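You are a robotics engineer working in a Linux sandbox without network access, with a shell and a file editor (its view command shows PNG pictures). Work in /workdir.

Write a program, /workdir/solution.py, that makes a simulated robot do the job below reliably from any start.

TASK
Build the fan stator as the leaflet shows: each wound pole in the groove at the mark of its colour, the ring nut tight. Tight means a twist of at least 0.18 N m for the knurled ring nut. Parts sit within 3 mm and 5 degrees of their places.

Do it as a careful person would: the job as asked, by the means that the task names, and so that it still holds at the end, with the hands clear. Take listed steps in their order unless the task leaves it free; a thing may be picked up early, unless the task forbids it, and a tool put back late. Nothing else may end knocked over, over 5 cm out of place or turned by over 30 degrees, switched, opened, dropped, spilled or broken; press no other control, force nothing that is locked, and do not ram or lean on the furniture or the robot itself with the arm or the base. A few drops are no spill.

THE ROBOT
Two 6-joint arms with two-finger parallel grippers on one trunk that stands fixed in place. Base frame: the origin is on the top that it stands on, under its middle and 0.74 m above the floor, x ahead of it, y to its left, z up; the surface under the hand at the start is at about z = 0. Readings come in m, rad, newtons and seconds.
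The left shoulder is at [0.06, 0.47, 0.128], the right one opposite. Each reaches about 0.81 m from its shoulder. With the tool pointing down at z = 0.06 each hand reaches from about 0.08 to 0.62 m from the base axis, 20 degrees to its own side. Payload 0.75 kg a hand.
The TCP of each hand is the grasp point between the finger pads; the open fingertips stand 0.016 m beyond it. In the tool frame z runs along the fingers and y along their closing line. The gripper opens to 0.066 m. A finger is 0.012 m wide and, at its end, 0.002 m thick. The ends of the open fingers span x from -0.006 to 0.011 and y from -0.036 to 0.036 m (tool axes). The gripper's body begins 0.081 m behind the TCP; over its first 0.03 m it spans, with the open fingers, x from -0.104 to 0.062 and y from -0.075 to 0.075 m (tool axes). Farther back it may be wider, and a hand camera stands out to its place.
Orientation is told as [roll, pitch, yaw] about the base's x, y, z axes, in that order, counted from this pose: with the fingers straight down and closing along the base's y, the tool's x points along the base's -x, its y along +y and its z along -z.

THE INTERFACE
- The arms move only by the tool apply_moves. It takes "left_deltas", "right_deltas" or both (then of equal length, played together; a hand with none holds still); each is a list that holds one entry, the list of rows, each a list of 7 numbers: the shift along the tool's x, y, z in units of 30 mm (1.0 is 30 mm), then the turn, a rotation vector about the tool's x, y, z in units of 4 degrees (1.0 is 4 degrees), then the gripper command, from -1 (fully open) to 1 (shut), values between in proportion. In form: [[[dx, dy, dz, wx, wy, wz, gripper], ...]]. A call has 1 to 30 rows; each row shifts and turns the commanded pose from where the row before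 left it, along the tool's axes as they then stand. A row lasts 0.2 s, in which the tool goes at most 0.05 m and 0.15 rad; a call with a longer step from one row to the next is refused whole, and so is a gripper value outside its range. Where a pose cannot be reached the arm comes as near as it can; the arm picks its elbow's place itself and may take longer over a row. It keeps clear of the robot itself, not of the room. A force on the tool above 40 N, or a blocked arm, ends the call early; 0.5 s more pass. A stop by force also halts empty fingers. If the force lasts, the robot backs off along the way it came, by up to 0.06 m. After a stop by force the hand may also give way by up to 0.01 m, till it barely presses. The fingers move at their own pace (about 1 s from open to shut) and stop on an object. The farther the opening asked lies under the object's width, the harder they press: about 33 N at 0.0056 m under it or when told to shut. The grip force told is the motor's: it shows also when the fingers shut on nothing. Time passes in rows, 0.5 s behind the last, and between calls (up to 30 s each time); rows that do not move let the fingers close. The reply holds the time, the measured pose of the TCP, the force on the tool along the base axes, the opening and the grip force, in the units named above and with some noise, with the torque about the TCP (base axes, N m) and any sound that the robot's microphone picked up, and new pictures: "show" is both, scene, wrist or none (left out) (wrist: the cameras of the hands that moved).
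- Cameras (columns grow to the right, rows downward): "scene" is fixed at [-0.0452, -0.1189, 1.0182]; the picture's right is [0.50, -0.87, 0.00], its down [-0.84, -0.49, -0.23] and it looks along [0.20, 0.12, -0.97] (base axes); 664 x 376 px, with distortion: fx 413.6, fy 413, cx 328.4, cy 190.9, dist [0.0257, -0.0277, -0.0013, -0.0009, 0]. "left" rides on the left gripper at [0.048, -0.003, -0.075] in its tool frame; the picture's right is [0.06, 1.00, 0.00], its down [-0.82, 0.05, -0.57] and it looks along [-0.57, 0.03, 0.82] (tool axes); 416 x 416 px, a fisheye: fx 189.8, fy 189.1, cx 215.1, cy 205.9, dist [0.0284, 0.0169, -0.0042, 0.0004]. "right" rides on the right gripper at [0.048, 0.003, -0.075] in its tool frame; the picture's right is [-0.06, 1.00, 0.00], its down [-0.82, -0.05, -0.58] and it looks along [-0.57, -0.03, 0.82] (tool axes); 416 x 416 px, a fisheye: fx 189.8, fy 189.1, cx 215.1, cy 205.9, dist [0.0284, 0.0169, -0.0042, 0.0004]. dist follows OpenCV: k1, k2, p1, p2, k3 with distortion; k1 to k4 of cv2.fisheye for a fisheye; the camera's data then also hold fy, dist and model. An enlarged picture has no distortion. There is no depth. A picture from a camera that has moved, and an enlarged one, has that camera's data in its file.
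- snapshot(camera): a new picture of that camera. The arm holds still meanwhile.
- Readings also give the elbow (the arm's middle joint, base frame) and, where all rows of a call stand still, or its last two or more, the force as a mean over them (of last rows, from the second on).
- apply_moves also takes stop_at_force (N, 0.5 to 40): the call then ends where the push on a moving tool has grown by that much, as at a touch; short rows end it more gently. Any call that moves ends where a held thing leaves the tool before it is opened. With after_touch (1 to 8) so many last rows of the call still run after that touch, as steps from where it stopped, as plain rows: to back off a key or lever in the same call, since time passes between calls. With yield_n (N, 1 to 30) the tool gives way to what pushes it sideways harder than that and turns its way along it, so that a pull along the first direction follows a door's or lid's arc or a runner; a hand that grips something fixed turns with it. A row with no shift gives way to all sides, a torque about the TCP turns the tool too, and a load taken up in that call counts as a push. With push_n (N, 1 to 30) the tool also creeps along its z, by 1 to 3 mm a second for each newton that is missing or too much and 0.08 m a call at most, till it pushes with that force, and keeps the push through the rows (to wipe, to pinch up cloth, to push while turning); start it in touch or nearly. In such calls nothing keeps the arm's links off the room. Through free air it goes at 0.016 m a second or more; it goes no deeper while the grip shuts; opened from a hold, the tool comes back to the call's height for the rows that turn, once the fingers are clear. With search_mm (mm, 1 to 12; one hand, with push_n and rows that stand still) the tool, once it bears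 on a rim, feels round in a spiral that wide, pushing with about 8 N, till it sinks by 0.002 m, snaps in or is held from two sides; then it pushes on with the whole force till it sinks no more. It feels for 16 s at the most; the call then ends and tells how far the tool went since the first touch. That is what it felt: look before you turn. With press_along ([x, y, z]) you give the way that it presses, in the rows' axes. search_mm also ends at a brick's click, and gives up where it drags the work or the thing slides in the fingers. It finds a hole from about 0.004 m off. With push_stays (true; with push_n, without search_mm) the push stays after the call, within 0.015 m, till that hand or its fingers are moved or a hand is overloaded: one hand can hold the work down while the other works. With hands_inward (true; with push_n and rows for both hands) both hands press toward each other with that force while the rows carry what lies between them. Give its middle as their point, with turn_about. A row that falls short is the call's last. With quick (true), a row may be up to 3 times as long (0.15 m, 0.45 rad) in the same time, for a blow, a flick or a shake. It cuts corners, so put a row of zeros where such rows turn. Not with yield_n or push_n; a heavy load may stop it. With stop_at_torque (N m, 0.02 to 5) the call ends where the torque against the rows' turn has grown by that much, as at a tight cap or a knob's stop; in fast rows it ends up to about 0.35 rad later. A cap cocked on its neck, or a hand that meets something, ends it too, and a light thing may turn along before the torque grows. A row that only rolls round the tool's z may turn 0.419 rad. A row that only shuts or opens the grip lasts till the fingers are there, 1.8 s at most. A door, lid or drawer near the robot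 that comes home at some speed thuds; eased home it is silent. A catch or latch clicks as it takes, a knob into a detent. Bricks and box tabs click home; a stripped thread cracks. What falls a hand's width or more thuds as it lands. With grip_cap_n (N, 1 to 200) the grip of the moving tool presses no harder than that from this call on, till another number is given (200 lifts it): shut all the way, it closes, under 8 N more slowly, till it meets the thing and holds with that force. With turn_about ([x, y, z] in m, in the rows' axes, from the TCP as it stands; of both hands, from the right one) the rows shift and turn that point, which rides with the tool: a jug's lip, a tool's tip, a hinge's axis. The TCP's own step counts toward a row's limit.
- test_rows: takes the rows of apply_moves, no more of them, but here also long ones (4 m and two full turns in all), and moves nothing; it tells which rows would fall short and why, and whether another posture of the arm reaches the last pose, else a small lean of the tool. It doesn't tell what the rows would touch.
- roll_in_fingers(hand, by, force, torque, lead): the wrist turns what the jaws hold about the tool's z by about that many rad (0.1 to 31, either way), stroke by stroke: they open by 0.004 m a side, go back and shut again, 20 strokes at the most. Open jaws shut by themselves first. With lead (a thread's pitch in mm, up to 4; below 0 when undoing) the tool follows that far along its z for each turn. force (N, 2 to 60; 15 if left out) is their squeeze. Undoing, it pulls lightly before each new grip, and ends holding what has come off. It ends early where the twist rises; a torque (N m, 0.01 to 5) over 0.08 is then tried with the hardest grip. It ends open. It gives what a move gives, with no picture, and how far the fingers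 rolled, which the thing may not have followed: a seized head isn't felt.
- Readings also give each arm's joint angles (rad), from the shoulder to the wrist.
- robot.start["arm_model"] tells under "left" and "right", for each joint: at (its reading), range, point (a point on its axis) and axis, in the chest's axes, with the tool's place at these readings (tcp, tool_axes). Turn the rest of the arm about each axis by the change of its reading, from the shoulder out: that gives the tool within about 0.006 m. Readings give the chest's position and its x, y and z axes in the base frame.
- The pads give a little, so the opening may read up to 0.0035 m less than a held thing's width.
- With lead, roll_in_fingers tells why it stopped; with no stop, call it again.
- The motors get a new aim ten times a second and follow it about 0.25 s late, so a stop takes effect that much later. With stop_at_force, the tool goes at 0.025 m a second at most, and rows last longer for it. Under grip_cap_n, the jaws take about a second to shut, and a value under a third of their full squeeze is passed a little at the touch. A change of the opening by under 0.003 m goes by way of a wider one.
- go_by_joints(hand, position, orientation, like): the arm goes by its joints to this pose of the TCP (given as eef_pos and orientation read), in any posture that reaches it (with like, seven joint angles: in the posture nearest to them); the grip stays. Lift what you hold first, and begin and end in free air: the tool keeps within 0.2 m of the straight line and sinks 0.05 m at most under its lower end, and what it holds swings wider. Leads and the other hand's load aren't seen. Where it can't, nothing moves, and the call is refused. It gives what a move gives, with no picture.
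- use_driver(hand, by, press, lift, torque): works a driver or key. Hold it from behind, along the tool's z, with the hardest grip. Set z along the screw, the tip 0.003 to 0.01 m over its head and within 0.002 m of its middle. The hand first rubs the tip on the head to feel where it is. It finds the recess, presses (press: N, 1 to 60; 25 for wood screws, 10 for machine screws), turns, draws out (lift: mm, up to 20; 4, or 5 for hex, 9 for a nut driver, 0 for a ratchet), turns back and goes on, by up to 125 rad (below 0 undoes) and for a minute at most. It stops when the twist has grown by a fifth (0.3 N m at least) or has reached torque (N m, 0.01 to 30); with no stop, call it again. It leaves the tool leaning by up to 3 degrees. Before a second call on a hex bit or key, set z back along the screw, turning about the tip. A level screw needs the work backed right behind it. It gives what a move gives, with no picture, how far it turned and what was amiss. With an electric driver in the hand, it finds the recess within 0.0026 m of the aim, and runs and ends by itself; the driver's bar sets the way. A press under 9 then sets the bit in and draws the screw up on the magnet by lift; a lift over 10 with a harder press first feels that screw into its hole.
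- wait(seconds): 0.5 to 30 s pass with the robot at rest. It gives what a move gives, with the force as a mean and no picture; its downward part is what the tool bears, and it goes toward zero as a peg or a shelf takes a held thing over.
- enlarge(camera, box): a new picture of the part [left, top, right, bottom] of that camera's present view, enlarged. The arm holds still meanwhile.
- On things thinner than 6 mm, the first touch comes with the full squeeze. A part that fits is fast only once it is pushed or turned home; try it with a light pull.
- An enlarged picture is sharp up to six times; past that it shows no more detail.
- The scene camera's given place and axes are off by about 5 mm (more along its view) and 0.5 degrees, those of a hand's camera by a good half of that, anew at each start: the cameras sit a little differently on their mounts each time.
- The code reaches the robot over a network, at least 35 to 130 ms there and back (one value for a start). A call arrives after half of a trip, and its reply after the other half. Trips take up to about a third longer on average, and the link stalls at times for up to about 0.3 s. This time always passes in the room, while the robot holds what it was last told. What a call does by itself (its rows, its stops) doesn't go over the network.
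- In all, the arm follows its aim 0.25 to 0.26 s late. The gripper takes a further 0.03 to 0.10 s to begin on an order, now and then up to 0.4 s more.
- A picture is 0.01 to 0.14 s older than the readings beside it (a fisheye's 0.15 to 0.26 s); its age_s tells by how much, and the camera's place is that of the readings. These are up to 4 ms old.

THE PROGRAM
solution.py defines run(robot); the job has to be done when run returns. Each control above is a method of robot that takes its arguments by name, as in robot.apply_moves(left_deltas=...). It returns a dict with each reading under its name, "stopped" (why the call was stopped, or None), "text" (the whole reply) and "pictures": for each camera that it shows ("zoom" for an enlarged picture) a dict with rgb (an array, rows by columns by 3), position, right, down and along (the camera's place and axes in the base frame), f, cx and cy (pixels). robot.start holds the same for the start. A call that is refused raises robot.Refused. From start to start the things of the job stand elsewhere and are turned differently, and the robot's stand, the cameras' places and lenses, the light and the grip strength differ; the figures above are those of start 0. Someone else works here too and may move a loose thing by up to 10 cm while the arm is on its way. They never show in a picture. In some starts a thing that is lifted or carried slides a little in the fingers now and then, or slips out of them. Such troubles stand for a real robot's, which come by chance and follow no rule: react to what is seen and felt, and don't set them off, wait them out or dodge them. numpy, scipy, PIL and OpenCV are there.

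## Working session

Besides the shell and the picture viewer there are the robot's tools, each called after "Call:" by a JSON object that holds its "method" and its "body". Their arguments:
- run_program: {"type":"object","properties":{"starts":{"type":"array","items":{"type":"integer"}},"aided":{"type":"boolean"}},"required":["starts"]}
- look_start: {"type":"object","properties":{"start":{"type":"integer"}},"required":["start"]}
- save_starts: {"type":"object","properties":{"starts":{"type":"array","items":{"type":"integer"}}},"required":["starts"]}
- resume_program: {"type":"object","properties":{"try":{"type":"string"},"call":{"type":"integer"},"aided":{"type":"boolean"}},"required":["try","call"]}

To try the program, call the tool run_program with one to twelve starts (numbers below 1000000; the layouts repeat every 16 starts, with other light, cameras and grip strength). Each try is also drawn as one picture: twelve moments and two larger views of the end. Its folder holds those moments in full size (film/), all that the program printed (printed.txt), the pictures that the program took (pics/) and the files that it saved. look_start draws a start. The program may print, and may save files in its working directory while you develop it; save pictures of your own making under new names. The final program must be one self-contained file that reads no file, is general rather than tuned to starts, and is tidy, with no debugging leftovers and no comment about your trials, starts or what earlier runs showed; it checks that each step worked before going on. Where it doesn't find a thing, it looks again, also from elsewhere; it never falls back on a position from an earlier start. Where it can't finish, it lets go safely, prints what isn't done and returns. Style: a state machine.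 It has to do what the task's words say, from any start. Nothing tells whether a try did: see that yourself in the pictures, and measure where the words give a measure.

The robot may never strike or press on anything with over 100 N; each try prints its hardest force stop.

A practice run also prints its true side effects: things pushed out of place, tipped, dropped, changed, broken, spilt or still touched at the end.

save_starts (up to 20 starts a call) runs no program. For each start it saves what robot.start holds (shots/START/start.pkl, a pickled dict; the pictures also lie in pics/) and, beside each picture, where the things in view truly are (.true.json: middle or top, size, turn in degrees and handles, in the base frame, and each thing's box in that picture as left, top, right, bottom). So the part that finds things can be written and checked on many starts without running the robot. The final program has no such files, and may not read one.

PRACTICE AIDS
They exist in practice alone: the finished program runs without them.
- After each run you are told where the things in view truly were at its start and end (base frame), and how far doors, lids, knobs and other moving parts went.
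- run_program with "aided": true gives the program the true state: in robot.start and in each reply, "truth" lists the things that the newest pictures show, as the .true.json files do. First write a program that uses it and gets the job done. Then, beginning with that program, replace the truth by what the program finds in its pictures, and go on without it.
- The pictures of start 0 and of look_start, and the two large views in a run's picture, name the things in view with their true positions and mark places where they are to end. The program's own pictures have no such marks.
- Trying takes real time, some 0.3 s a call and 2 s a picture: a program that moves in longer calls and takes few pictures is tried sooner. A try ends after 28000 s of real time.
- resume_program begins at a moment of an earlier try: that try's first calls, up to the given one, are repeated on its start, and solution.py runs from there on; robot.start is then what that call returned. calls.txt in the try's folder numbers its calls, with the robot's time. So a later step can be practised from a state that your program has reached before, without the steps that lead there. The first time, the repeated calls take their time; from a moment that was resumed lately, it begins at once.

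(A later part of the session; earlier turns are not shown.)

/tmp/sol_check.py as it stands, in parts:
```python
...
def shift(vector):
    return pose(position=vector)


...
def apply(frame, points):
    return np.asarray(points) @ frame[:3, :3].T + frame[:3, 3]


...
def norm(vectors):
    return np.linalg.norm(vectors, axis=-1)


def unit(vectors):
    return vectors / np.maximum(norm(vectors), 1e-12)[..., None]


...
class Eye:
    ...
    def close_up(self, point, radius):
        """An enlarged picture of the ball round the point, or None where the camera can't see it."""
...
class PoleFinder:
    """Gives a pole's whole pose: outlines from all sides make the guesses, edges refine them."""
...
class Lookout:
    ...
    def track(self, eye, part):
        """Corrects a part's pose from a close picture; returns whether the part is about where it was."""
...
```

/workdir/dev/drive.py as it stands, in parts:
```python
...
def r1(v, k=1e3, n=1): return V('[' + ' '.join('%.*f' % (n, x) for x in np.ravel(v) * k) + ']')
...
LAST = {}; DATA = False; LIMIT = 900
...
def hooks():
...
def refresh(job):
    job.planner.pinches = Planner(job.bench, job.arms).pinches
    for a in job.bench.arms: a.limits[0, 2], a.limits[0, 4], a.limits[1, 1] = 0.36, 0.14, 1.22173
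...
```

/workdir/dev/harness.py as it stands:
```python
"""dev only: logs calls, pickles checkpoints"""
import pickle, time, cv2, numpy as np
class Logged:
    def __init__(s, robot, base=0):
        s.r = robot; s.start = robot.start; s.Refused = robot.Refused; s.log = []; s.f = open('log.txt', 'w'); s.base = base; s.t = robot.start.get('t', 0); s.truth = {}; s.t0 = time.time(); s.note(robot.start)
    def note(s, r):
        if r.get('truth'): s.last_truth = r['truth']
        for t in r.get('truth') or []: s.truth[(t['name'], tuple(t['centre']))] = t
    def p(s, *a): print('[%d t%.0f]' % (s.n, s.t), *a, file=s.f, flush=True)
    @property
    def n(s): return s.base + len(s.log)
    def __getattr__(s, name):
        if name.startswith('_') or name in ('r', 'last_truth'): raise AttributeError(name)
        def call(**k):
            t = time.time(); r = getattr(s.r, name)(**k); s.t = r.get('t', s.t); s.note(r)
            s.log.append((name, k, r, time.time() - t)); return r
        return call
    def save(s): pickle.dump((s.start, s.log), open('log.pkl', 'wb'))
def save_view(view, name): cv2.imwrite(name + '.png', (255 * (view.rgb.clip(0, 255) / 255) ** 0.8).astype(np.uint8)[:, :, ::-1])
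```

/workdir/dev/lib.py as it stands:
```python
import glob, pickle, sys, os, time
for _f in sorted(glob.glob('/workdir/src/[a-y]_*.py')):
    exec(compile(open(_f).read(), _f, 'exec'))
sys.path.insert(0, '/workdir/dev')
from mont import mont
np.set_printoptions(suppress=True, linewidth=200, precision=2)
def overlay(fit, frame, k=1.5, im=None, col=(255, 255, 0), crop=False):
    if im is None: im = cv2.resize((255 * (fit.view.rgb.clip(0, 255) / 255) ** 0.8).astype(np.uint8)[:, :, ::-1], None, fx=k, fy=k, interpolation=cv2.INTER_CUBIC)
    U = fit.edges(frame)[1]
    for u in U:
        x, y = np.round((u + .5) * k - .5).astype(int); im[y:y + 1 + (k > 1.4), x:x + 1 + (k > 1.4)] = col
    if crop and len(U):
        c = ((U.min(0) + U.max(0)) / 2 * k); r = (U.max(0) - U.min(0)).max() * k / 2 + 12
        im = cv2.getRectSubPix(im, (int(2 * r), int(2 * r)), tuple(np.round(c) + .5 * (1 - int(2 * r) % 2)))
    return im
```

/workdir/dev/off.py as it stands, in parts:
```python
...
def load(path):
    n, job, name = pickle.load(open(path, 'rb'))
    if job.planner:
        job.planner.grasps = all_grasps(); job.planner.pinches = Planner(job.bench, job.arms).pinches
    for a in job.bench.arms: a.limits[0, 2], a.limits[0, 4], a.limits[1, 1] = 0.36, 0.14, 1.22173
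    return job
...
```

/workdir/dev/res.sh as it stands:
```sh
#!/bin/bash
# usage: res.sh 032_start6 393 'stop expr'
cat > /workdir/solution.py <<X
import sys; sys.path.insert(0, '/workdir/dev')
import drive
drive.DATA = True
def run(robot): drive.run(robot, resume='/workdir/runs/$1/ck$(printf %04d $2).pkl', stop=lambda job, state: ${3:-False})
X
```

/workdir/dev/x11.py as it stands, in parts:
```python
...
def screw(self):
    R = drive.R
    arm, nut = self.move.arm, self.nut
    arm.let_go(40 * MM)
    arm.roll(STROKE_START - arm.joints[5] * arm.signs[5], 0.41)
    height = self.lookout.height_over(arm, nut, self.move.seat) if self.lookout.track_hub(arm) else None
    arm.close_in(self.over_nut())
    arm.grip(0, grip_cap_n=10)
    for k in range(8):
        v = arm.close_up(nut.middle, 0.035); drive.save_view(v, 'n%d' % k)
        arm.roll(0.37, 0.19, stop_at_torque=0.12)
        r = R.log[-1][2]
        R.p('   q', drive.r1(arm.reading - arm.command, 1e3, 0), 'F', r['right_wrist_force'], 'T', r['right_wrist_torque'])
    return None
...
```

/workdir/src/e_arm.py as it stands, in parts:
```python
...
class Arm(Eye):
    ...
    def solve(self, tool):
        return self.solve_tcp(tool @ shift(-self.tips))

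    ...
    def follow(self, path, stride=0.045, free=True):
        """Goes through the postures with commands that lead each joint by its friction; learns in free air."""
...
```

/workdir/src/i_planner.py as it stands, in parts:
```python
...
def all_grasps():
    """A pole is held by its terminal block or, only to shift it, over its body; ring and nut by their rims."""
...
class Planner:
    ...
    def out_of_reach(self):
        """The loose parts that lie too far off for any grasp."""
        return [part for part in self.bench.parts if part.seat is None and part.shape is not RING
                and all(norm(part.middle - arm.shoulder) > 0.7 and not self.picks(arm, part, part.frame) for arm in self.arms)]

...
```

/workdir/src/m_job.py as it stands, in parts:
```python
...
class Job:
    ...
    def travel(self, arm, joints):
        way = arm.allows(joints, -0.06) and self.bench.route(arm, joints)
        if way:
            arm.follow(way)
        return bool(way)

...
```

```bash
cd /workdir; cut -c1-260 runs/046_start29/log.txt; ls runs/046_start29
```

```text
[411 t595] STATE choose real 5
[411 t595]   PLAN None cpu 0.6
[411 t595]   PLAN ('3.6', 'right', 'connection ring', [327 -238 15], 'up', [-0.0 -0.0 1.0], 'z', [-0.1 0.7 -0.7], 'y', [-1 -0 0], [-0 2 7], 'op 66', ('stand', [319 -232 35], [0.2 -1.0 0.0])) cpu 1.3
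[411 t595] STATE approach real 7
[411 t595]   route right 2 cpu 0.1
[413 t607]   examine right connection ring OK 0.57 [329 -239 16] ('up', [0.00 -0.00 1.00], 'low', [10.9]) true-err [2 4 3] tilt 0 cpu 1.5
[414 t607]   examine no view ring nut [355 -390 15]
[414 t607]   track ring nut False 0.21 [354.8 -389.6 15.4] up [-0.06 0.47 0.88] true-err [-0 6 3] tilt 27
[414 t607] STATE grasp real 19
[416 t611]   track connection ring True 0.49 [329.2 -238.8 15.6] up [0.00 0.00 1.00] true-err [2 4 3] tilt 0
[418 t614]   close_in err [-0.5 -2.2 -0.5] [0.3 -0.2 -0.0]
[419 t616]   play right {'grip_cap_n': 200} [] tool [331.7 -235.7 18.9] op 0.052 T 0.01 G 31.1
[421 t618]   load connection ring True [0.44 0.50 0.33] [332.4 -235.7 76.5] up [0.01 0.00 1.00] true-err [1 5 2] tilt 0 hold [-0.1 0.8 8.3] [-0.12 0.74 -0.66] 
[421 t618] STATE set_down real 25
[421 t618]   route right 3 cpu 0.1
[423 t625]   load connection ring True [0.34 0.36 0.37] [319.6 -232.7 95.9] up [0.17 -0.99 0.00] true-err [1 4 2] tilt 90 hold [-0.1 0.8 8.4] [-0.12 0.74 -0.66] 
[426 t629]   play right {'push_n': 3} [] tool [320.3 -235.7 35.5] op 0.052 T 0.08 G 31.2
[431 t635]   examine right connection ring OK 0.36 [318 -232 36] ('up', [-0.69 0.72 -0.01], 'low', [9.5]) true-err [1 5 1] tilt 90 cpu 1.8
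[432 t635] STATE choose real 41
[432 t635]   PLAN None cpu 0.4
[432 t635]   PLAN ('0.5', 'right', 'connection ring', [318 -232 36], 'up', [-0.7 0.7 -0.0], 'z', [0.7 -0.7 0.0], 'y', [0 0 -1], [-15 15 5], 'op 24', 'seat') cpu 0.0
[432 t635] STATE approach real 42
[432 t635]   route right 2 cpu 0.1
[434 t641]   examine right connection ring OK 0.96 [318 -233 35] ('up', [-0.68 0.73 0.01], 'low', [7.6]) true-err [1 4 -0] tilt 90 cpu 1.3
[435 t641] STATE grasp real 47
[437 t644]   track connection ring True 0.91 [317.9 -233.2 34.0] up [-0.69 0.72 0.00] true-err [1 4 -1] tilt 90
[439 t648]   close_in err [-1.2 -0.3 -0.3] [0.0 0.1 0.1]
[440 t649]   play right {'grip_cap_n': 200} [] tool [318.5 -232.5 55.7] op 0.0092 T 0.0 G 31.3
[442 t652]   load connection ring True [1.00 0.71 0.66 0.94 0.54] [318.3 -232.0 94.4] up [-0.69 0.72 0.01] true-err [0 4 -1] tilt 90 hold [-14.1 16.0 5.0] [0.70 -0.71 -0.01] 
[442 t652] STATE rake real 54
[442 t652]   STROKE blue pole slope 19 tip R 0.846 z 0.034 top R 0.819..0.836 z 0.043 [1.29 1.21 0.54 -0.11 0.15 -1.45]
[442 t652]   route right 2 cpu 0.1
[445 t661]   track blue pole True 0.37 [298.0 318.5 21.6] up [-0.00 0.01 1.00] true-err [-2 4 -1] tilt 0
[445 t661]   STROKE blue pole slope 19 tip R 0.846 z 0.036 top R 0.821..0.837 z 0.044 [1.30 1.21 0.54 -0.11 0.16 -1.46]
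[446 t665]   play right {} ['stopped in row 16 (right hand): the held thing left the tool; the commanded pose is now the measured one'] tool [280.9 295.3 58.3] op 0.0 T -0.01 G 21.2
[447 t666] PRINT An arm was held up: stopped in row 16 (right hand): the held thing left the tool; the commanded pose is now the measured one
[447 t666] STATE recover real 65
[447 t666] STATE put_aside real 65
[447 t666] STATE lose real 65
[447 t666] PRINT The connection ring has slipped out of the fingers.
[451 t671]   examine no view connection ring [359 246 9]
[452 t671]   examine right connection ring no 0.31 [304 377 9] ('up', [0.37 0.20 -0.91], 'low', [-6.7]) true-err [1 35 -18] tilt 69 cpu 1.0
[452 t671]   route right 2 cpu 0.1
[454 t677]   examine no view ring nut [-90 -151 11]
[454 t677] STATE choose real 73
[454 t677]   PLAN None cpu 0.4
[454 t677]   PLAN None cpu 0.0
[454 t677]   PLAN None cpu 0.6
[454 t677]   PLAN None cpu 0.0
[454 t677] STATE choose real 74
[454 t677]   PLAN None cpu 0.4
[454 t677]   PLAN None cpu 0.0
[454 t677]   PLAN None cpu 0.4
[454 t677]   PLAN None cpu 0.0
[454 t677] STATE choose real 75
[455 t682] PRINT Not done, because a blue pole could not be brought to the hub. Still to fit: blue pole, connection ring, ring nut - the nut is not tight.
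[455 t682] END real 77
calls.txt
ck0411.pkl
ck0432.pkl
ck0442.pkl
ck0454.pkl
end.pkl
ex413.pkl
ex431.pkl
ex434.pkl
ex452.pkl
film
film.png
ld0421.pkl
ld0423.pkl
ld0442.pkl
log.txt
motion.pkl
pics
printed.txt
solution.py
z413_ex.jpg
z414_tr.jpg
z416_tr.jpg
z421_ld.jpg
z423_ld.jpg
z431_ex.jpg
z434_ex.jpg
z437_tr.jpg
z442_ld.jpg
z445_tr.jpg
z452_ex.jpg
```

View /workdir/runs/046_start29/film.png

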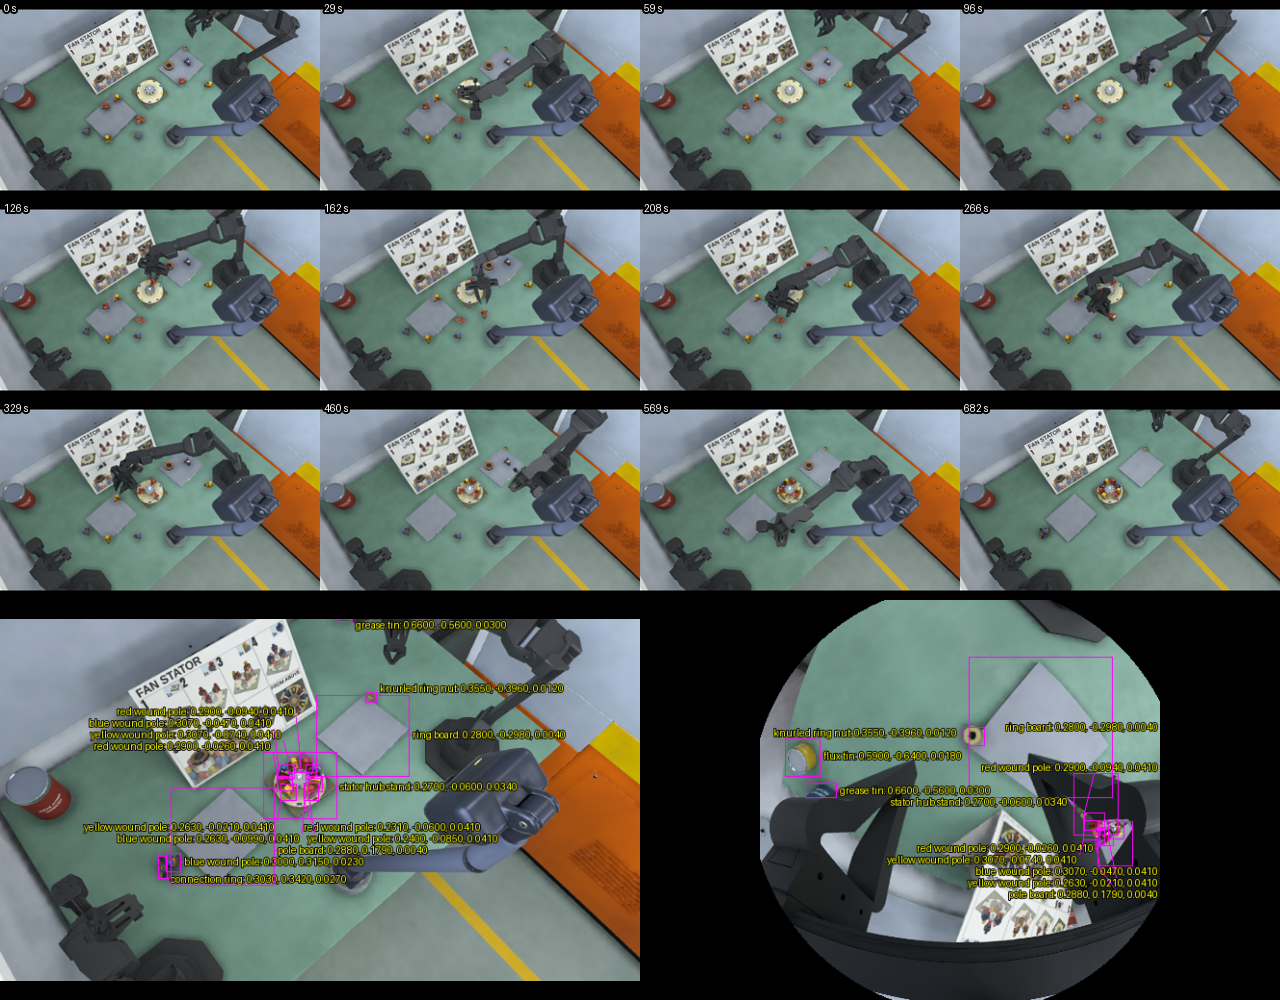

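```bash
cd /workdir; cat dev/mont.py; cat runs/046_start29/calls.txt | tail -14; ls runs/046_start29/pics | tail -12; python - <<'E'
import cv2, numpy as np
ims=[cv2.resize(cv2.imread('/workdir/runs/046_start29/'+f),(416,416)) for f in ('z442_ld.jpg','z445_tr.jpg','z452_ex.jpg')]
cv2.imwrite('/tmp/m.png',np.hstack(ims))
E
```

```text
import sys, cv2, numpy as np, glob, os
def mont(ims, cols, out='/tmp/m.png', size=None, names=None):
    if size: ims = [cv2.resize(i, (int(i.shape[1] * size / i.shape[0]), size), interpolation=cv2.INTER_AREA if size < i.shape[0] else cv2.INTER_CUBIC) for i in ims]
    H = max(i.shape[0] for i in ims); W = max(i.shape[1] for i in ims); rows = -(-len(ims) // cols)
    M = np.zeros((H * rows, W * cols, 3), np.uint8)
    for k, i in enumerate(ims):
        y, x = k // cols * H, k % cols * W; M[y:y + i.shape[0], x:x + i.shape[1]] = i
        if names: cv2.putText(M, str(names[k]), (x + 3, y + 14), 0, 0.45, (255, 0, 255), 1)
    cv2.imwrite(out, M)
if __name__ == '__main__':
    fs = sys.argv[3:]
    mont([cv2.imread(f) for f in fs], int(sys.argv[1]), size=int(sys.argv[2]) or None, names=[os.path.basename(f)[:-4] for f in fs])
442 651.6 s enlarge
443 658.6 s apply_moves
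444 661.0 s apply_moves
445 661.1 s enlarge
446 665.1 s apply_moves
447 665.9 s go_by_joints
448 667.0 s apply_moves
449 669.4 s apply_moves
450 670.8 s apply_moves
451 670.8 s snapshot
452 671.0 s enlarge
453 676.9 s apply_moves
454 676.9 s snapshot
455 682.5 s apply_moves
484_zoom.json
484_zoom.png
489_zoom.json
489_zoom.png
492_zoom.json
492_zoom.png
498_right.json
498_right.png
499_zoom.json
499_zoom.png
502_right.json
502_right.png
```

View /tmp/m.png

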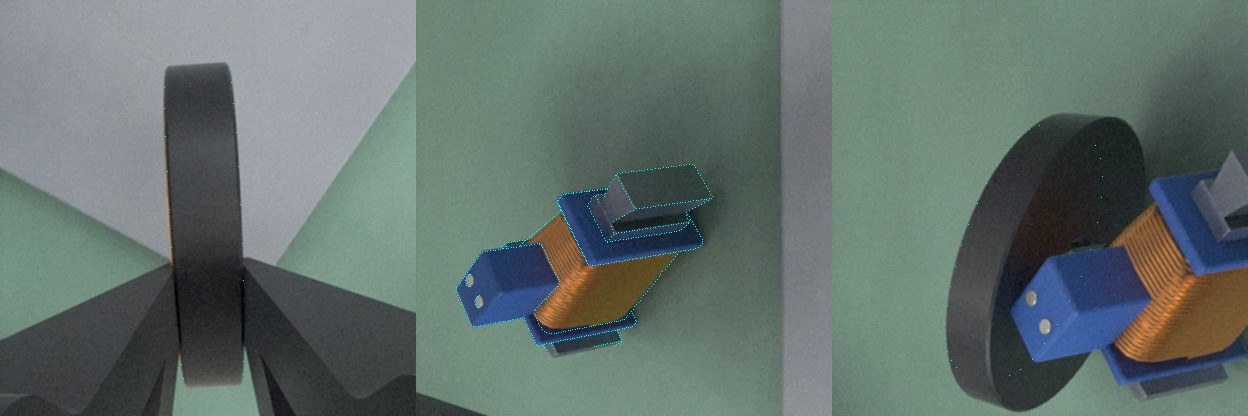

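```bash
cd /workdir; cat runs/037_start29/printed.txt runs/037_start30/printed.txt; cat > dev/x_rake.py <<'E'
import drive, lib
from drive import *
def make(base, ck, fn):
    def run(robot):
        R = drive.R = Logged(robot); R.motion = []; hooks()
        R.base, job, name = pickle.load(open('/workdir/runs/%s/ck%04d.pkl' % (base, ck), 'rb')); job.lookout.poles = PoleFinder(); job.planner.grasps = all_grasps(); refresh(job)
        for e in job.bench.arms + [job.scene, job]: e.robot = R
        LAST['state'] = 'x'
        try: fn(job, R)
        except Exception: R.p(traceback.format_exc())
    return run
def report(job, R, arm, tag):
    ring = arm.load
    v = arm.close_up(apply(arm.tool, 25 * MM * Z), 0.045); save_view(v, 'v%03d' % R.n)
    tip = apply(ring.frame, RING.corners); k = np.argmin(tip[:, 2])
    T = {t['name']: t for t in R.last_truth if 'ring' in t['name'] and 'conn' in t['name'] or 'blue' in t['name'] and t['centre'][1] > .2}
    R.p(tag, 'tipR %.1f z %.1f' % (norm((tip[k] - arm.shoulder)[:2]) * 1e3, tip[k, 2] * 1e3), 'op', arm.opening, 'F', R.log[-2][2].get('right_wrist_force'), 'q', r1(arm.reading, 1, 3), 'lag', r1(arm.reading - arm.command, 1e3, 0), [(n[:4], t['centre'], t['tilt']) for n, t in T.items()])
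def stepwise(job, R):
    arm = job.move.arm; part = job.planner.out_of_reach()[0]
    stroke = job.planner.stroke(arm, part); job.travel(arm, arm.solve(stroke[0])); job.lookout.track(arm, part)
    stroke = job.planner.stroke(arm, part); report(job, R, arm, 'hover')
    q = arm.solve(stroke)
    for a, b, shares in ((0, 1, (0.4, 0.6, 0.7, 0.8, 0.9, 1)), (1, 2, (.33, .67, 1)), (2, 3, (.5, 1)), (3, 4, (.5, 1)), (4, 5, (1,))):
        for s in shares:
            arm.follow([q[a] + (q[b] - q[a]) * s], 0.004, free=False); report(job, R, arm, '%d %.2f' % (a, s))
E
cat > solution.py <<'E'
import sys; sys.path.insert(0, '/workdir/dev')
import x_rake
run = x_rake.make('046_start29', 442, x_rake.stepwise)
E
```

```text
The left arm has no room to unfold and stays where it is.
An arm was held up: stopped in row 10 (right hand): the held thing left the tool; the commanded pose is now the measured one
The red pole has slipped out of the fingers.
Not done, because a blue pole could not be brought to the hub. Still to fit: blue pole, connection ring, ring nut - the nut is not tight.
The left arm has no room to unfold and stays where it is.
Not done, because a yellow pole could not be brought to the hub. Still to fit: yellow pole, blue pole, blue pole, blue pole, connection ring, ring nut - the nut is not tight.
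```

Call:
{"method": "resume_program", "body": {"try": "046_start29", "call": 442, "aided": true}}

```text
start 29: the program ran to its end; ended at 692 s after 32 calls; force stops 0; side effects: poles ring is still touched; picture: runs/047_start29/film.png
truly, at the start (base frame, m): red wound pole middle [0.345, 0.172, 0.031], turned -105.0 degrees; yellow wound pole middle [0.195, 0.26, 0.031], turned -30.0 degrees; blue wound pole middle [0.271, -0.336, 0.031], turned -6.0 degrees; red wound pole middle [0.176, 0.079, 0.012], turned -65.0 degrees; yellow wound pole middle [0.1, -0.325, 0.023], turned -131.0 degrees; blue wound pole middle [0.3, 0.315, 0.023], turned 124.0 degrees; red wound pole middle [0.201, -0.231, 0.031], turned 54.0 degrees; yellow wound pole middle [0.344, 0.102, 0.031], turned -84.0 degrees; blue wound pole middle [0.121, 0.141, 0.023], turned -129.0 degrees; connection ring middle [0.327, -0.243, 0.013], turned -19.0 degrees; knurled ring nut middle [0.355, -0.396, 0.012], turned 92.0 degrees; ring board middle [0.28, -0.298, 0.004], turned -84.0 degrees; pole board middle [0.288, 0.179, 0.004], turned -83.0 degrees; stator hub stand middle [0.27, -0.06, 0.034], turned -90.0 degrees; varnish tin middle [0.64, 0.47, 0.06], turned -78.0 degrees; stator leaflet middle [0.529, -0.047, 0.133], turned -92.0 degrees
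truly, at the end (base frame, m): red wound pole middle [0.29, -0.026, 0.041], turned 60.0 degrees; yellow wound pole middle [0.307, -0.074, 0.041], turned -20.0 degrees; blue wound pole middle [0.307, -0.047, 0.041], turned 20.0 degrees; red wound pole middle [0.231, -0.06, 0.041], turned 180.0 degrees; blue wound pole middle [0.289, 0.283, 0.02], turned 169.0 degrees; yellow wound pole middle [0.24, -0.085, 0.041], turned -140.0 degrees; connection ring middle [0.282, 0.266, 0.101], turned -50.0 degrees; knurled ring nut middle [0.355, -0.396, 0.012], turned 92.0 degrees; pole board middle [0.288, 0.179, 0.004], turned -83.0 degrees; stator hub stand middle [0.27, -0.06, 0.034], turned -90.0 degrees; stator leaflet middle [0.529, -0.047, 0.133], turned -92.0 degrees; varnish tin middle [0.64, 0.47, 0.06], turned -78.0 degrees
```

```bash
cd /workdir; cut -c1-260 runs/047_start29/log.txt; cd runs/047_start29; python /workdir/dev/mont.py 5 250 v*.png
```

```text
[442 t652]   STROKE blue pole slope 19 tip R 0.846 z 0.034 top R 0.819..0.836 z 0.043 [1.29 1.21 0.54 -0.11 0.15 -1.45]
[442 t652]   route right 2 cpu 0.1
[445 t665]   track blue pole True 0.40 [297.6 318.8 21.9] up [-0.01 0.01 1.00] true-err [-2 4 -1] tilt 0
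[445 t665]   STROKE blue pole slope 19 tip R 0.846 z 0.036 top R 0.821..0.838 z 0.045 [1.30 1.21 0.54 -0.11 0.16 -1.46]
[446 t665] hover tipR 844.1 z 83.4 op 0.0092 F None q [1.297 1.129 0.558 -0.107 0.225 -1.517] lag [-2 1 30 -3 -6 3] [('blue', [0.3, 0.315, 0.023], 0), ('conn', [0.295, 0.312, 0.098], 18)]
[448 t668] 0 0.40 tipR 846.6 z 68.8 op 0.0092 F [-0.3, -6.9, 1.0] q [1.296 1.168 0.532 -0.114 0.211 -1.508] lag [-1 12 11 0 3 -5] [('blue', [0.3, 0.315, 0.023], 0), ('conn', [0.296, 0.314, 0.083], 18)]
[450 t670] 0 0.60 tipR 846.4 z 56.9 op 0.0092 F [0.6, -0.1, 1.8] q [1.296 1.185 0.531 -0.115 0.203 -1.505] lag [-1 16 -6 6 10 -8] [('blue', [0.3, 0.315, 0.023], 0), ('conn', [0.296, 0.314, 0.071], 19)]
[452 t672] 0 0.70 tipR 845.5 z 50.1 op 0.0092 F [0.6, 1.4, 1.0] q [1.297 1.188 0.543 -0.136 0.191 -1.483] lag [-1 12 7 -12 6 10] [('blue', [0.3, 0.315, 0.023], 0), ('conn', [0.296, 0.313, 0.064], 19)]
[454 t673] 0 0.80 tipR 845.4 z 46.4 op 0.0092 F [-0.5, -5.0, 2.3] q [1.296 1.195 0.539 -0.127 0.193 -1.494] lag [-0 12 4 -5 15 2] [('blue', [0.3, 0.315, 0.023], 0), ('conn', [0.296, 0.313, 0.061], 19)]
[456 t675] 0 0.90 tipR 846.4 z 42.2 op 0.0092 F [-0.6, -7.4, 0.5] q [1.296 1.209 0.529 -0.120 0.185 -1.498] lag [-0 19 -5 12 15 -12] [('blue', [0.3, 0.315, 0.023], 0), ('conn', [0.295, 0.314, 0.056], 19)]
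[458 t676] 0 1.00 tipR 847.1 z 43.3 op 0.0092 F [0.2, 1.7, 1.0] q [1.296 1.210 0.531 -0.123 0.173 -1.497] lag [0 13 -2 12 11 -15] [('blue', [0.3, 0.315, 0.023], 0), ('conn', [0.296, 0.315, 0.057], 19)]
[460 t678] 1 0.33 tipR 843.2 z 41.0 op 0.0092 F [0.6, 7.2, 0.7] q [1.297 1.187 0.567 -0.138 0.181 -1.481] lag [1 51 -6 -11 -7 10] [('blue', [0.3, 0.311, 0.023], 0), ('conn', [0.294, 0.311, 0.056], 20)]
[462 t679] 1 0.67 tipR 838.6 z 41.0 op 0.0092 F [1.9, 7.5, 0.0] q [1.297 1.158 0.604 -0.104 0.197 -1.516] lag [2 52 -9 7 -7 -11] [('blue', [0.298, 0.308, 0.023], 0), ('conn', [0.293, 0.307, 0.056], 21)]
[464 t681] 1 1.00 tipR 831.7 z 40.3 op 0.0092 F [1.5, 8.2, 1.2] q [1.296 1.120 0.658 -0.117 0.212 -1.504] lag [2 43 5 -9 -9 4] [('blue', [0.298, 0.301, 0.023], 0), ('conn', [0.292, 0.301, 0.056], 23)]
[466 t682] 2 0.50 tipR 825.8 z 41.0 op 0.0092 F [1.5, 8.5, 0.9] q [1.296 1.092 0.685 -0.092 0.245 -1.526] lag [1 45 -3 -0 -9 -2] [('blue', [0.296, 0.299, 0.023], 2), ('conn', [0.291, 0.296, 0.058], 24)]
[468 t684] 2 1.00 tipR 819.0 z 42.3 op 0.0092 F [1.8, 7.5, 2.6] q [1.297 1.061 0.716 -0.090 0.278 -1.526] lag [2 45 -8 -9 -10 8] [('blue', [0.293, 0.296, 0.024], 7), ('conn', [0.288, 0.29, 0.06], 26)]
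[470 t686] 3 0.50 tipR 807.9 z 39.9 op 0.0092 F [0.4, -0.2, -0.4] q [1.297 1.030 0.734 -0.073 0.357 -1.540] lag [3 45 -16 -2 11 3] [('blue', [0.29, 0.29, 0.024], 26), ('conn', [0.285, 0.281, 0.059], 29)]
[472 t688] 3 1.00 tipR 797.1 z 35.3 op 0.0092 F [1.3, 4.7, 0.7] q [1.295 0.999 0.775 -0.067 0.395 -1.553] lag [1 45 -0 -5 -10 -1] [('blue', [0.288, 0.284, 0.023], 44), ('conn', [0.284, 0.271, 0.056], 32)]
[474 t692] 4 1.00 tipR 790.7 z 79.5 op 0.0092 F [2.2, 3.9, -2.4] q [1.298 0.954 0.685 -0.057 0.569 -1.563] lag [-2 55 23 -7 -13 2] [('blue', [0.289, 0.283, 0.02], 59), ('conn', [0.282, 0.266, 0.101], 34)]
```

View /tmp/m.png

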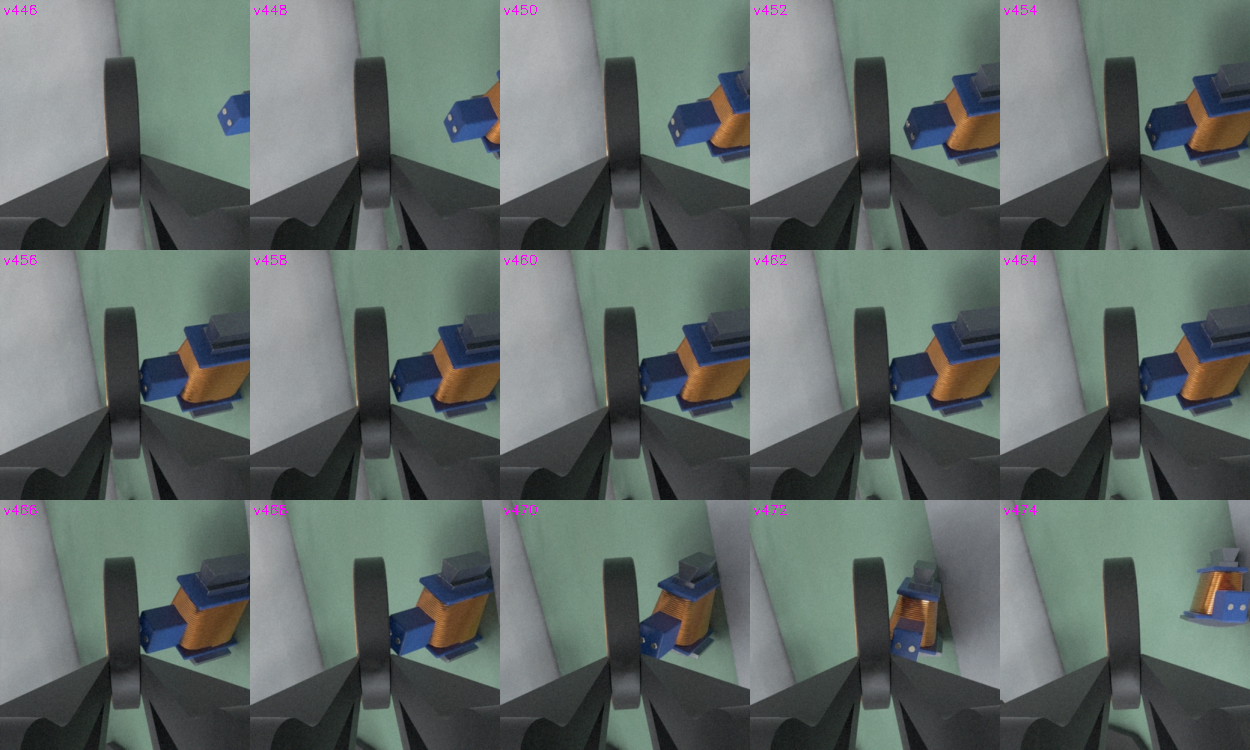

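```bash
cd /workdir; cat >> dev/x_rake.py <<'E'
def pry(job, R):
    arm = job.move.arm; part = job.planner.out_of_reach()[0]
    stroke = job.planner.stroke(arm, part); job.travel(arm, arm.solve(stroke[0])); job.lookout.track(arm, part)
    stroke = job.planner.stroke(arm, part); report(job, R, arm, 'hover')
    out = unit((part.middle - arm.shoulder) * (1, 1, 0))
    base = shift(-8 * MM * out) @ stroke[1]
    arm.follow(arm.solve(np.array([shift(-8 * MM * out) @ stroke[0], base])), 0.004, free=False); report(job, R, arm, 'down')
    for d in (5, 10, 15, 20, 25, 30):
        arm.follow([arm.solve(shift(-d * MM * Z) @ base)], 0.004, free=False); report(job, R, arm, 'deeper %d' % d)
E
cat > solution.py <<'E'
import sys; sys.path.insert(0, '/workdir/dev')
import x_rake
run = x_rake.make('046_start29', 442, x_rake.pry)
E
```

```text
(no output)
```

Call:
{"method": "resume_program", "body": {"try": "046_start29", "call": 442, "aided": true}}

```text
start 29: the program ran to its end; ended at 684 s after 18 calls; force stops 0; side effects: poles ring is still touched; picture: runs/048_start29/film.png
truly, at the start (base frame, m): red wound pole middle [0.345, 0.172, 0.031], turned -105.0 degrees; yellow wound pole middle [0.195, 0.26, 0.031], turned -30.0 degrees; blue wound pole middle [0.271, -0.336, 0.031], turned -6.0 degrees; red wound pole middle [0.176, 0.079, 0.012], turned -65.0 degrees; yellow wound pole middle [0.1, -0.325, 0.023], turned -131.0 degrees; blue wound pole middle [0.3, 0.315, 0.023], turned 124.0 degrees; red wound pole middle [0.201, -0.231, 0.031], turned 54.0 degrees; yellow wound pole middle [0.344, 0.102, 0.031], turned -84.0 degrees; blue wound pole middle [0.121, 0.141, 0.023], turned -129.0 degrees; connection ring middle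 [0.327, -0.243, 0.013], turned -19.0 degrees; knurled ring nut middle [0.355, -0.396, 0.012], turned 92.0 degrees; ring board middle [0.28, -0.298, 0.004], turned -84.0 degrees; pole board middle [0.288, 0.179, 0.004], turned -83.0 degrees; stator hub stand middle [0.27, -0.06, 0.034], turned -90.0 degrees; varnish tin middle [0.64, 0.47, 0.06], turned -78.0 degrees; stator leaflet middle [0.529, -0.047, 0.133], turned -92.0 degrees
truly, at the end (base frame, m): red wound pole middle [0.29, -0.026, 0.041], turned 60.0 degrees; yellow wound pole middle [0.307, -0.074, 0.041], turned -20.0 degrees; blue wound pole middle [0.307, -0.047, 0.041], turned 20.0 degrees; yellow wound pole middle [0.263, -0.021, 0.041], turned 100.0 degrees; blue wound pole middle [0.299, 0.316, 0.023], turned 124.0 degrees; red wound pole middle [0.29, -0.094, 0.041], turned -60.0 degrees; blue wound pole middle [0.263, -0.099, 0.041], turned -100.0 degrees; connection ring middle [0.291, 0.314, 0.053], turned -51.0 degrees; knurled ring nut middle [0.355, -0.396, 0.012], turned 92.0 degrees; pole board middle [0.288, 0.179, 0.004], turned -83.0 degrees; stator hub stand middle [0.27, -0.06, 0.034], turned -90.0 degrees; stator leaflet middle [0.529, -0.047, 0.133], turned -92.0 degrees; varnish tin middle [0.64, 0.47, 0.06], turned -78.0 degrees
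```

```bash
cd /workdir; cut -c1-260 runs/048_start29/log.txt
```

```text
[442 t652]   STROKE blue pole slope 19 tip R 0.846 z 0.034 top R 0.819..0.836 z 0.043 [1.29 1.21 0.54 -0.11 0.15 -1.45]
[442 t652]   route right 2 cpu 0.1
[445 t665]   track blue pole True 0.38 [297.8 318.5 21.8] up [-0.01 0.01 1.00] true-err [-2 3 -1] tilt 0
[445 t665]   STROKE blue pole slope 20 tip R 0.846 z 0.036 top R 0.820..0.837 z 0.045 [1.30 1.22 0.51 -0.09 0.20 -1.48]
[446 t665] hover tipR 843.8 z 83.3 op 0.0092 F None q [1.297 1.126 0.565 -0.126 0.222 -1.503] lag [-1 -2 37 -22 -9 18] [('blue', [0.3, 0.315, 0.023], 0), ('conn', [0.293, 0.312, 0.097], 18)]
[448 t670] down tipR 838.7 z 44.5 op 0.0092 F [-0.6, 0.7, 0.6] q [1.297 1.142 0.651 -0.200 0.136 -1.423] lag [-0 7 7 -40 5 35] [('blue', [0.3, 0.315, 0.023], 0), ('conn', [0.292, 0.307, 0.059], 19)]
[450 t671] deeper 5 tipR 839.3 z 43.6 op 0.0092 F [0.0, 0.0, 3.4] q [1.296 1.146 0.653 -0.189 0.123 -1.430] lag [-0 2 8 -25 1 24] [('blue', [0.3, 0.315, 0.023], 0), ('conn', [0.292, 0.307, 0.058], 19)]
[452 t674] deeper 10 tipR 840.2 z 43.2 op 0.0092 F [-0.8, -1.6, 3.9] q [1.296 1.151 0.652 -0.230 0.109 -1.388] lag [-0 -2 8 -56 -5 55] [('blue', [0.3, 0.315, 0.023], 0), ('conn', [0.292, 0.308, 0.057], 18)]
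[454 t676] deeper 15 tipR 840.8 z 41.8 op 0.0092 F [-0.1, -5.6, 6.2] q [1.295 1.157 0.646 -0.182 0.106 -1.438] lag [-1 -5 4 4 -7 -6] [('blue', [0.3, 0.315, 0.023], 1), ('conn', [0.292, 0.309, 0.056], 16)]
[456 t678] deeper 20 tipR 841.9 z 41.0 op 0.0092 F [0.9, -2.7, 6.8] q [1.295 1.165 0.643 -0.194 0.091 -1.431] lag [-2 -7 3 11 -8 -19] [('blue', [0.3, 0.315, 0.023], 0), ('conn', [0.292, 0.31, 0.056], 15)]
[458 t681] deeper 25 tipR 842.4 z 39.7 op 0.0092 F [0.3, -2.9, 8.0] q [1.297 1.170 0.637 -0.255 0.091 -1.364] lag [-1 -11 -0 -35 -10 34] [('blue', [0.3, 0.315, 0.023], 1), ('conn', [0.292, 0.311, 0.055], 14)]
[460 t684] deeper 30 tipR 843.9 z 36.4 op 0.0099 F [1.3, -3.5, 7.0] q [1.297 1.186 0.623 -0.169 0.080 -1.455] lag [-0 -5 -11 61 -5 -67] [('blue', [0.299, 0.316, 0.023], 4), ('conn', [0.291, 0.314, 0.053], 9)]
```

```bash
cd /workdir; dev/res.sh 046_start29 442 "sum(p.seat is not None for p in job.bench.parts) > 9 or drive.R.n > 640"
```

```text
(no output)
```

Call:
{"method": "resume_program", "body": {"try": "046_start29", "call": 442, "aided": true}}

```text
start 29: the program ran to its end; ended at 829 s after 119 calls; force stops 0; side effects: none; picture: runs/049_start29/film.png
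truly, at the start (base frame, m): red wound pole middle [0.345, 0.172, 0.031], turned -105.0 degrees; yellow wound pole middle [0.195, 0.26, 0.031], turned -30.0 degrees; blue wound pole middle [0.271, -0.336, 0.031], turned -6.0 degrees; red wound pole middle [0.176, 0.079, 0.012], turned -65.0 degrees; yellow wound pole middle [0.1, -0.325, 0.023], turned -131.0 degrees; blue wound pole middle [0.3, 0.315, 0.023], turned 124.0 degrees; red wound pole middle [0.201, -0.231, 0.031], turned 54.0 degrees; yellow wound pole middle [0.344, 0.102, 0.031], turned -84.0 degrees; blue wound pole middle [0.121, 0.141, 0.023], turned -129.0 degrees; connection ring middle [0.327, -0.243, 0.013], turned -19.0 degrees; knurled ring nut middle [0.355, -0.396, 0.012], turned 92.0 degrees; ring board middle [0.28, -0.298, 0.004], turned -84.0 degrees; pole board middle [0.288, 0.179, 0.004], turned -83.0 degrees; stator hub stand middle [0.27, -0.06, 0.034], turned -90.0 degrees; varnish tin middle [0.64, 0.47, 0.06], turned -78.0 degrees; stator leaflet middle [0.529, -0.047, 0.133], turned -92.0 degrees
truly, at the end (base frame, m): red wound pole middle [0.29, -0.026, 0.041], turned 60.0 degrees; yellow wound pole middle [0.307, -0.074, 0.041], turned -20.0 degrees; blue wound pole middle [0.307, -0.047, 0.041], turned 20.0 degrees; red wound pole middle [0.231, -0.06, 0.041], turned 180.0 degrees; yellow wound pole middle [0.263, -0.021, 0.041], turned 100.0 degrees; blue wound pole middle [0.288, 0.283, 0.024], turned 170.0 degrees; red wound pole middle [0.29, -0.094, 0.041], turned -60.0 degrees; yellow wound pole middle [0.24, -0.085, 0.041], turned -140.0 degrees; blue wound pole middle [0.263, -0.099, 0.041], turned -100.0 degrees; connection ring middle [0.084, 0.04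, 0.027], turned -20.0 degrees; knurled ring nut middle [0.355, -0.396, 0.012], turned 92.0 degrees; ring board middle [0.28, -0.298, 0.004], turned -84.0 degrees; pole board middle [0.288, 0.179, 0.004], turned -83.0 degrees; flux tin middle [0.59, -0.64, 0.018], turned -78.0 degrees; grease tin middle [0.66, -0.56, 0.03], turned -78.0 degrees; stator hub stand middle [0.27, -0.06, 0.034], turned -90.0 degrees
An arm was held up: stopped in row 8 (right hand): the held thing left the tool; the commanded pose is now the measured one
The connection ring has slipped out of the fingers.
Not done, because a blue pole could not be brought to the hub. Still to fit: blue pole, connection ring, ring nut - the nut is not tight.
```

```bash
cd /workdir; cut -c1-250 runs/049_start29/log.txt | head -70
```

```text
[442 t652] STATE rake real 4
[442 t652]   STROKE blue pole slope 19 tip R 0.846 z 0.034 top R 0.819..0.836 z 0.043 [1.29 1.21 0.54 -0.11 0.15 -1.45]
[442 t652]   route right 2 cpu 0.1
[445 t665]   track blue pole True 0.39 [297.8 318.7 22.0] up [-0.00 0.00 1.00] true-err [-2 4 -1] tilt 0
[445 t665]   STROKE blue pole slope 19 tip R 0.846 z 0.036 top R 0.821..0.837 z 0.045 [1.30 1.21 0.54 -0.11 0.16 -1.46]
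[448 t675]   examine right blue pole OK 0.84 [285 291 16] ('up', [0.05 -0.56 0.83], 'low', [-9.4]) true-err [-3 8 -8] tilt 37 cpu 0.5
[449 t675] STATE rake real 21
[449 t675]   STROKE blue pole slope 35 tip R 0.801 z 0.022 top R 0.782..0.786 z 0.038 [1.30 1.06 0.67 -0.03 0.46 -1.53]
[451 t677]   track blue pole False 0.22 [285.0 290.9 16.3] up [0.05 -0.56 0.83] true-err [-3 8 -8] tilt 37
[452 t677]   examine right blue pole OK 0.97 [285 286 22] ('up', [0.10 -0.56 0.82], 'low', [-3.2]) true-err [-3 3 -2] tilt 37 cpu 0.4
[453 t677]   examine right connection ring no 0.14 [273 270 84] ('up', [0.42 0.26 -0.87], 'low', [65.9]) true-err [-4 -5 -3] tilt 34 cpu 0.9
[454 t677]   track connection ring False 0.00 [273.5 279.8 85.0] up [-0.41 0.40 0.82] true-err [-4 5 -2] tilt 34
[455 t677] STATE rake real 27
[455 t677]   STROKE blue pole slope 36 tip R 0.797 z 0.027 top R 0.777..0.782 z 0.044 [1.30 1.03 0.69 -0.03 0.48 -1.54]
[455 t677] STATE put_aside real 27
[457 t680]   load connection ring True [0.00 0.65 0.86 0.72 0.51] [273.3 280.3 97.8] up [-0.37 0.42 0.83] true-err [-4 4 -1] tilt 34 hold [-12.0 16.1 4.9] [0.66 -0.75 -0.02] 
[457 t680] STATE set_down real 29
[457 t680]   route right 2 cpu 0.1
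[459 t686]   load connection ring True [0.80 0.73 0.82] [142.9 91.0 82.8] up [-0.51 0.86 0.01] true-err [-2 1 -2] tilt 90 hold [-12.0 16.0 4.9] [0.66 -0.75 -0.02] 
[462 t690]   play right {'push_n': 3} [] tool [142.7 94.1 44.6] op 0.0092 T -0.02 G 30.9
[467 t696]   examine right connection ring OK 0.96 [148 98 23] ('up', [-0.50 0.87 0.01], 'low', [-3.9]) true-err [-2 1 -4] tilt 90 cpu 1.4
[468 t696] STATE choose real 43
[468 t696]   PLAN None cpu 0.5
[468 t696]   PLAN ('0.6', 'right', 'connection ring', [148 98 23], 'up', [-0.5 0.9 0.0], 'z', [0.7 -0.7 0.0], 'y', [0 0 -1], [-15 15 5], 'op 24', 'seat') cpu 0.1
[468 t696] STATE approach real 44
[470 t699]   examine right connection ring OK 0.71 [148 99 23] ('up', [-0.49 0.87 0.01], 'low', [-3.8]) true-err [-2 2 -4] tilt 90 cpu 1.3
[471 t699] STATE grasp real 48
[473 t702]   track connection ring True 0.79 [148.4 98.4 23.1] up [-0.50 0.87 0.01] true-err [-2 1 -4] tilt 90
[474 t705]   close_in err [0.3 -0.5 0.7] [-0.2 -0.0 -0.1]
[475 t706]   play right {'grip_cap_n': 200} [] tool [144.6 95.5 42.2] op 0.0088 T 0.06 G 31.4
[477 t708]   load connection ring True [0.00 0.89 0.85 0.00 0.00] [147.7 98.2 76.8] up [-0.63 0.78 -0.01] true-err [-2 2 -3] tilt 91 hold [-15.7 11.2 5.0] [0.81 -0.59 0.02] 
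[477 t708] STATE rake real 53
[477 t708]   STROKE blue pole slope 36 tip R 0.796 z 0.027 top R 0.777..0.782 z 0.044 [1.30 1.05 0.66 -0.02 0.49 -1.54]
[477 t708] STATE put_aside real 53
[479 t710]   load connection ring True [0.78 0.90 0.78] [146.5 98.3 102.7] up [-0.75 0.66 -0.02] true-err [-2 1 -2] tilt 91 hold [-16.6 8.5 5.1] [0.89 -0.45 0.02] 
[479 t710] STATE set_down real 55
[481 t715]   load connection ring True [0.83 0.75 0.00] [143.5 17.4 81.9] up [-0.94 0.34 -0.01] true-err [-3 1 -2] tilt 91 hold [-16.6 8.5 5.1] [0.89 -0.45 0.02] 
[484 t719]   play right {'push_n': 3} [] tool [144.2 19.3 43.3] op 0.0088 T 0.0 G 31.1
[489 t725]   examine right connection ring OK 0.75 [145 19 24] ('up', [-0.94 0.35 0.00], 'low', [-3.4]) true-err [-2 2 -3] tilt 90 cpu 1.2
[490 t725] STATE choose real 67
[490 t725]   PLAN None cpu 0.4
[490 t725]   PLAN ('0.5', 'right', 'connection ring', [145 19 24], 'up', [-0.9 0.3 0.0], 'z', [1.0 -0.3 0.0], 'y', [0 0 1], [-20 5 5], 'op 24', 'seat') cpu 0.1
[490 t725] STATE approach real 68
[492 t733]   examine right connection ring OK 0.75 [145 19 24] ('up', [-0.94 0.35 0.00], 'low', [-3.3]) true-err [-2 2 -3] tilt 90 cpu 1.4
[493 t733] STATE grasp real 73
[495 t736]   track connection ring True 0.89 [145.7 18.3 23.9] up [-0.94 0.35 0.00] true-err [-1 1 -3] tilt 90
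[498 t741]   close_in err [-1.2 -1.3 -0.6] [0.2 -0.2 0.1]
[499 t742]   play right {'grip_cap_n': 200} [] tool [148.8 15.7 45.1] op 0.0092 T -0.02 G 31.3
[501 t745]   load connection ring True [0.00 0.75 0.81] [147.8 18.0 81.8] up [-0.98 0.20 0.02] true-err [-2 2 -3] tilt 88 hold [-21.4 0.9 5.0] [0.99 -0.12 -0.03] 
[501 t745] STATE rake real 79
[501 t745]   STROKE blue pole slope 36 tip R 0.796 z 0.027 top R 0.777..0.782 z 0.044 [1.30 1.04 0.68 -0.03 0.49 -1.54]
[501 t745] STATE put_aside real 80
[503 t747]   load connection ring True [0.81 0.58 0.65] [147.6 18.1 98.7] up [-0.98 0.20 0.02] true-err [-2 2 -2] tilt 88 hold [-21.4 0.9 5.0] [0.99 -0.12 -0.03] 
[503 t747] STATE set_down real 81
[505 t752]   load connection ring True [0.43 0.88 0.33] [143.2 19.1 89.4] up [-0.92 0.38 -0.02] true-err [-2 1 -3] tilt 91 hold [-23.1 3.0 5.0] [0.98 -0.17 -0.01] 
[508 t756]   play right {'push_n': 3} [] tool [140.9 21.7 46.8] op 0.0092 T 0.0 G 30.7
[513 t762]   examine right connection ring OK 0.89 [143 19 23] ('up', [-0.94 0.33 0.01], 'low', [-3.8]) true-err [-2 1 -4] tilt 90 cpu 1.3
[514 t762] STATE choose real 94
[514 t762]   PLAN None cpu 0.6
[514 t762]   PLAN ('0.5', 'right', 'connection ring', [143 19 23], 'up', [-0.9 0.3 0.0], 'z', [1.0 -0.3 0.0], 'y', [0 0 1], [-20 5 5], 'op 24', 'seat') cpu 0.1
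[514 t762] STATE approach real 95
[516 t766]   examine right connection ring OK 0.98 [143 20 24] ('up', [-0.71 -0.70 -0.01], 'low', [-3.5]) true-err [-2 2 -3] tilt 90 cpu 1.4
[517 t766] STATE choose real 100
[517 t766]   PLAN None cpu 0.4
[517 t766]   PLAN ('0.0', 'right', 'connection ring', [143 20 24], 'up', [0.1 -1.0 -0.0], 'z', [0.0 1.0 -0.0], 'y', [0 0 1], [0 -21 5], 'op 24', 'seat') cpu 0.1
[517 t766] STATE approach real 101
[519 t774]   examine right connection ring OK 0.95 [143 19 24] ('up', [0.15 -0.99 -0.01], 'low', [-2.7]) true-err [-2 1 -3] tilt 90 cpu 1.3
[520 t774] STATE grasp real 107
[522 t777]   track connection ring True 0.98 [143.5 18.7 22.8] up [0.14 -0.99 -0.00] true-err [-2 1 -4] tilt 90
[524 t781]   close_in err [-0.6 -0.5 0.3] [0.1 -0.1 0.2]
```

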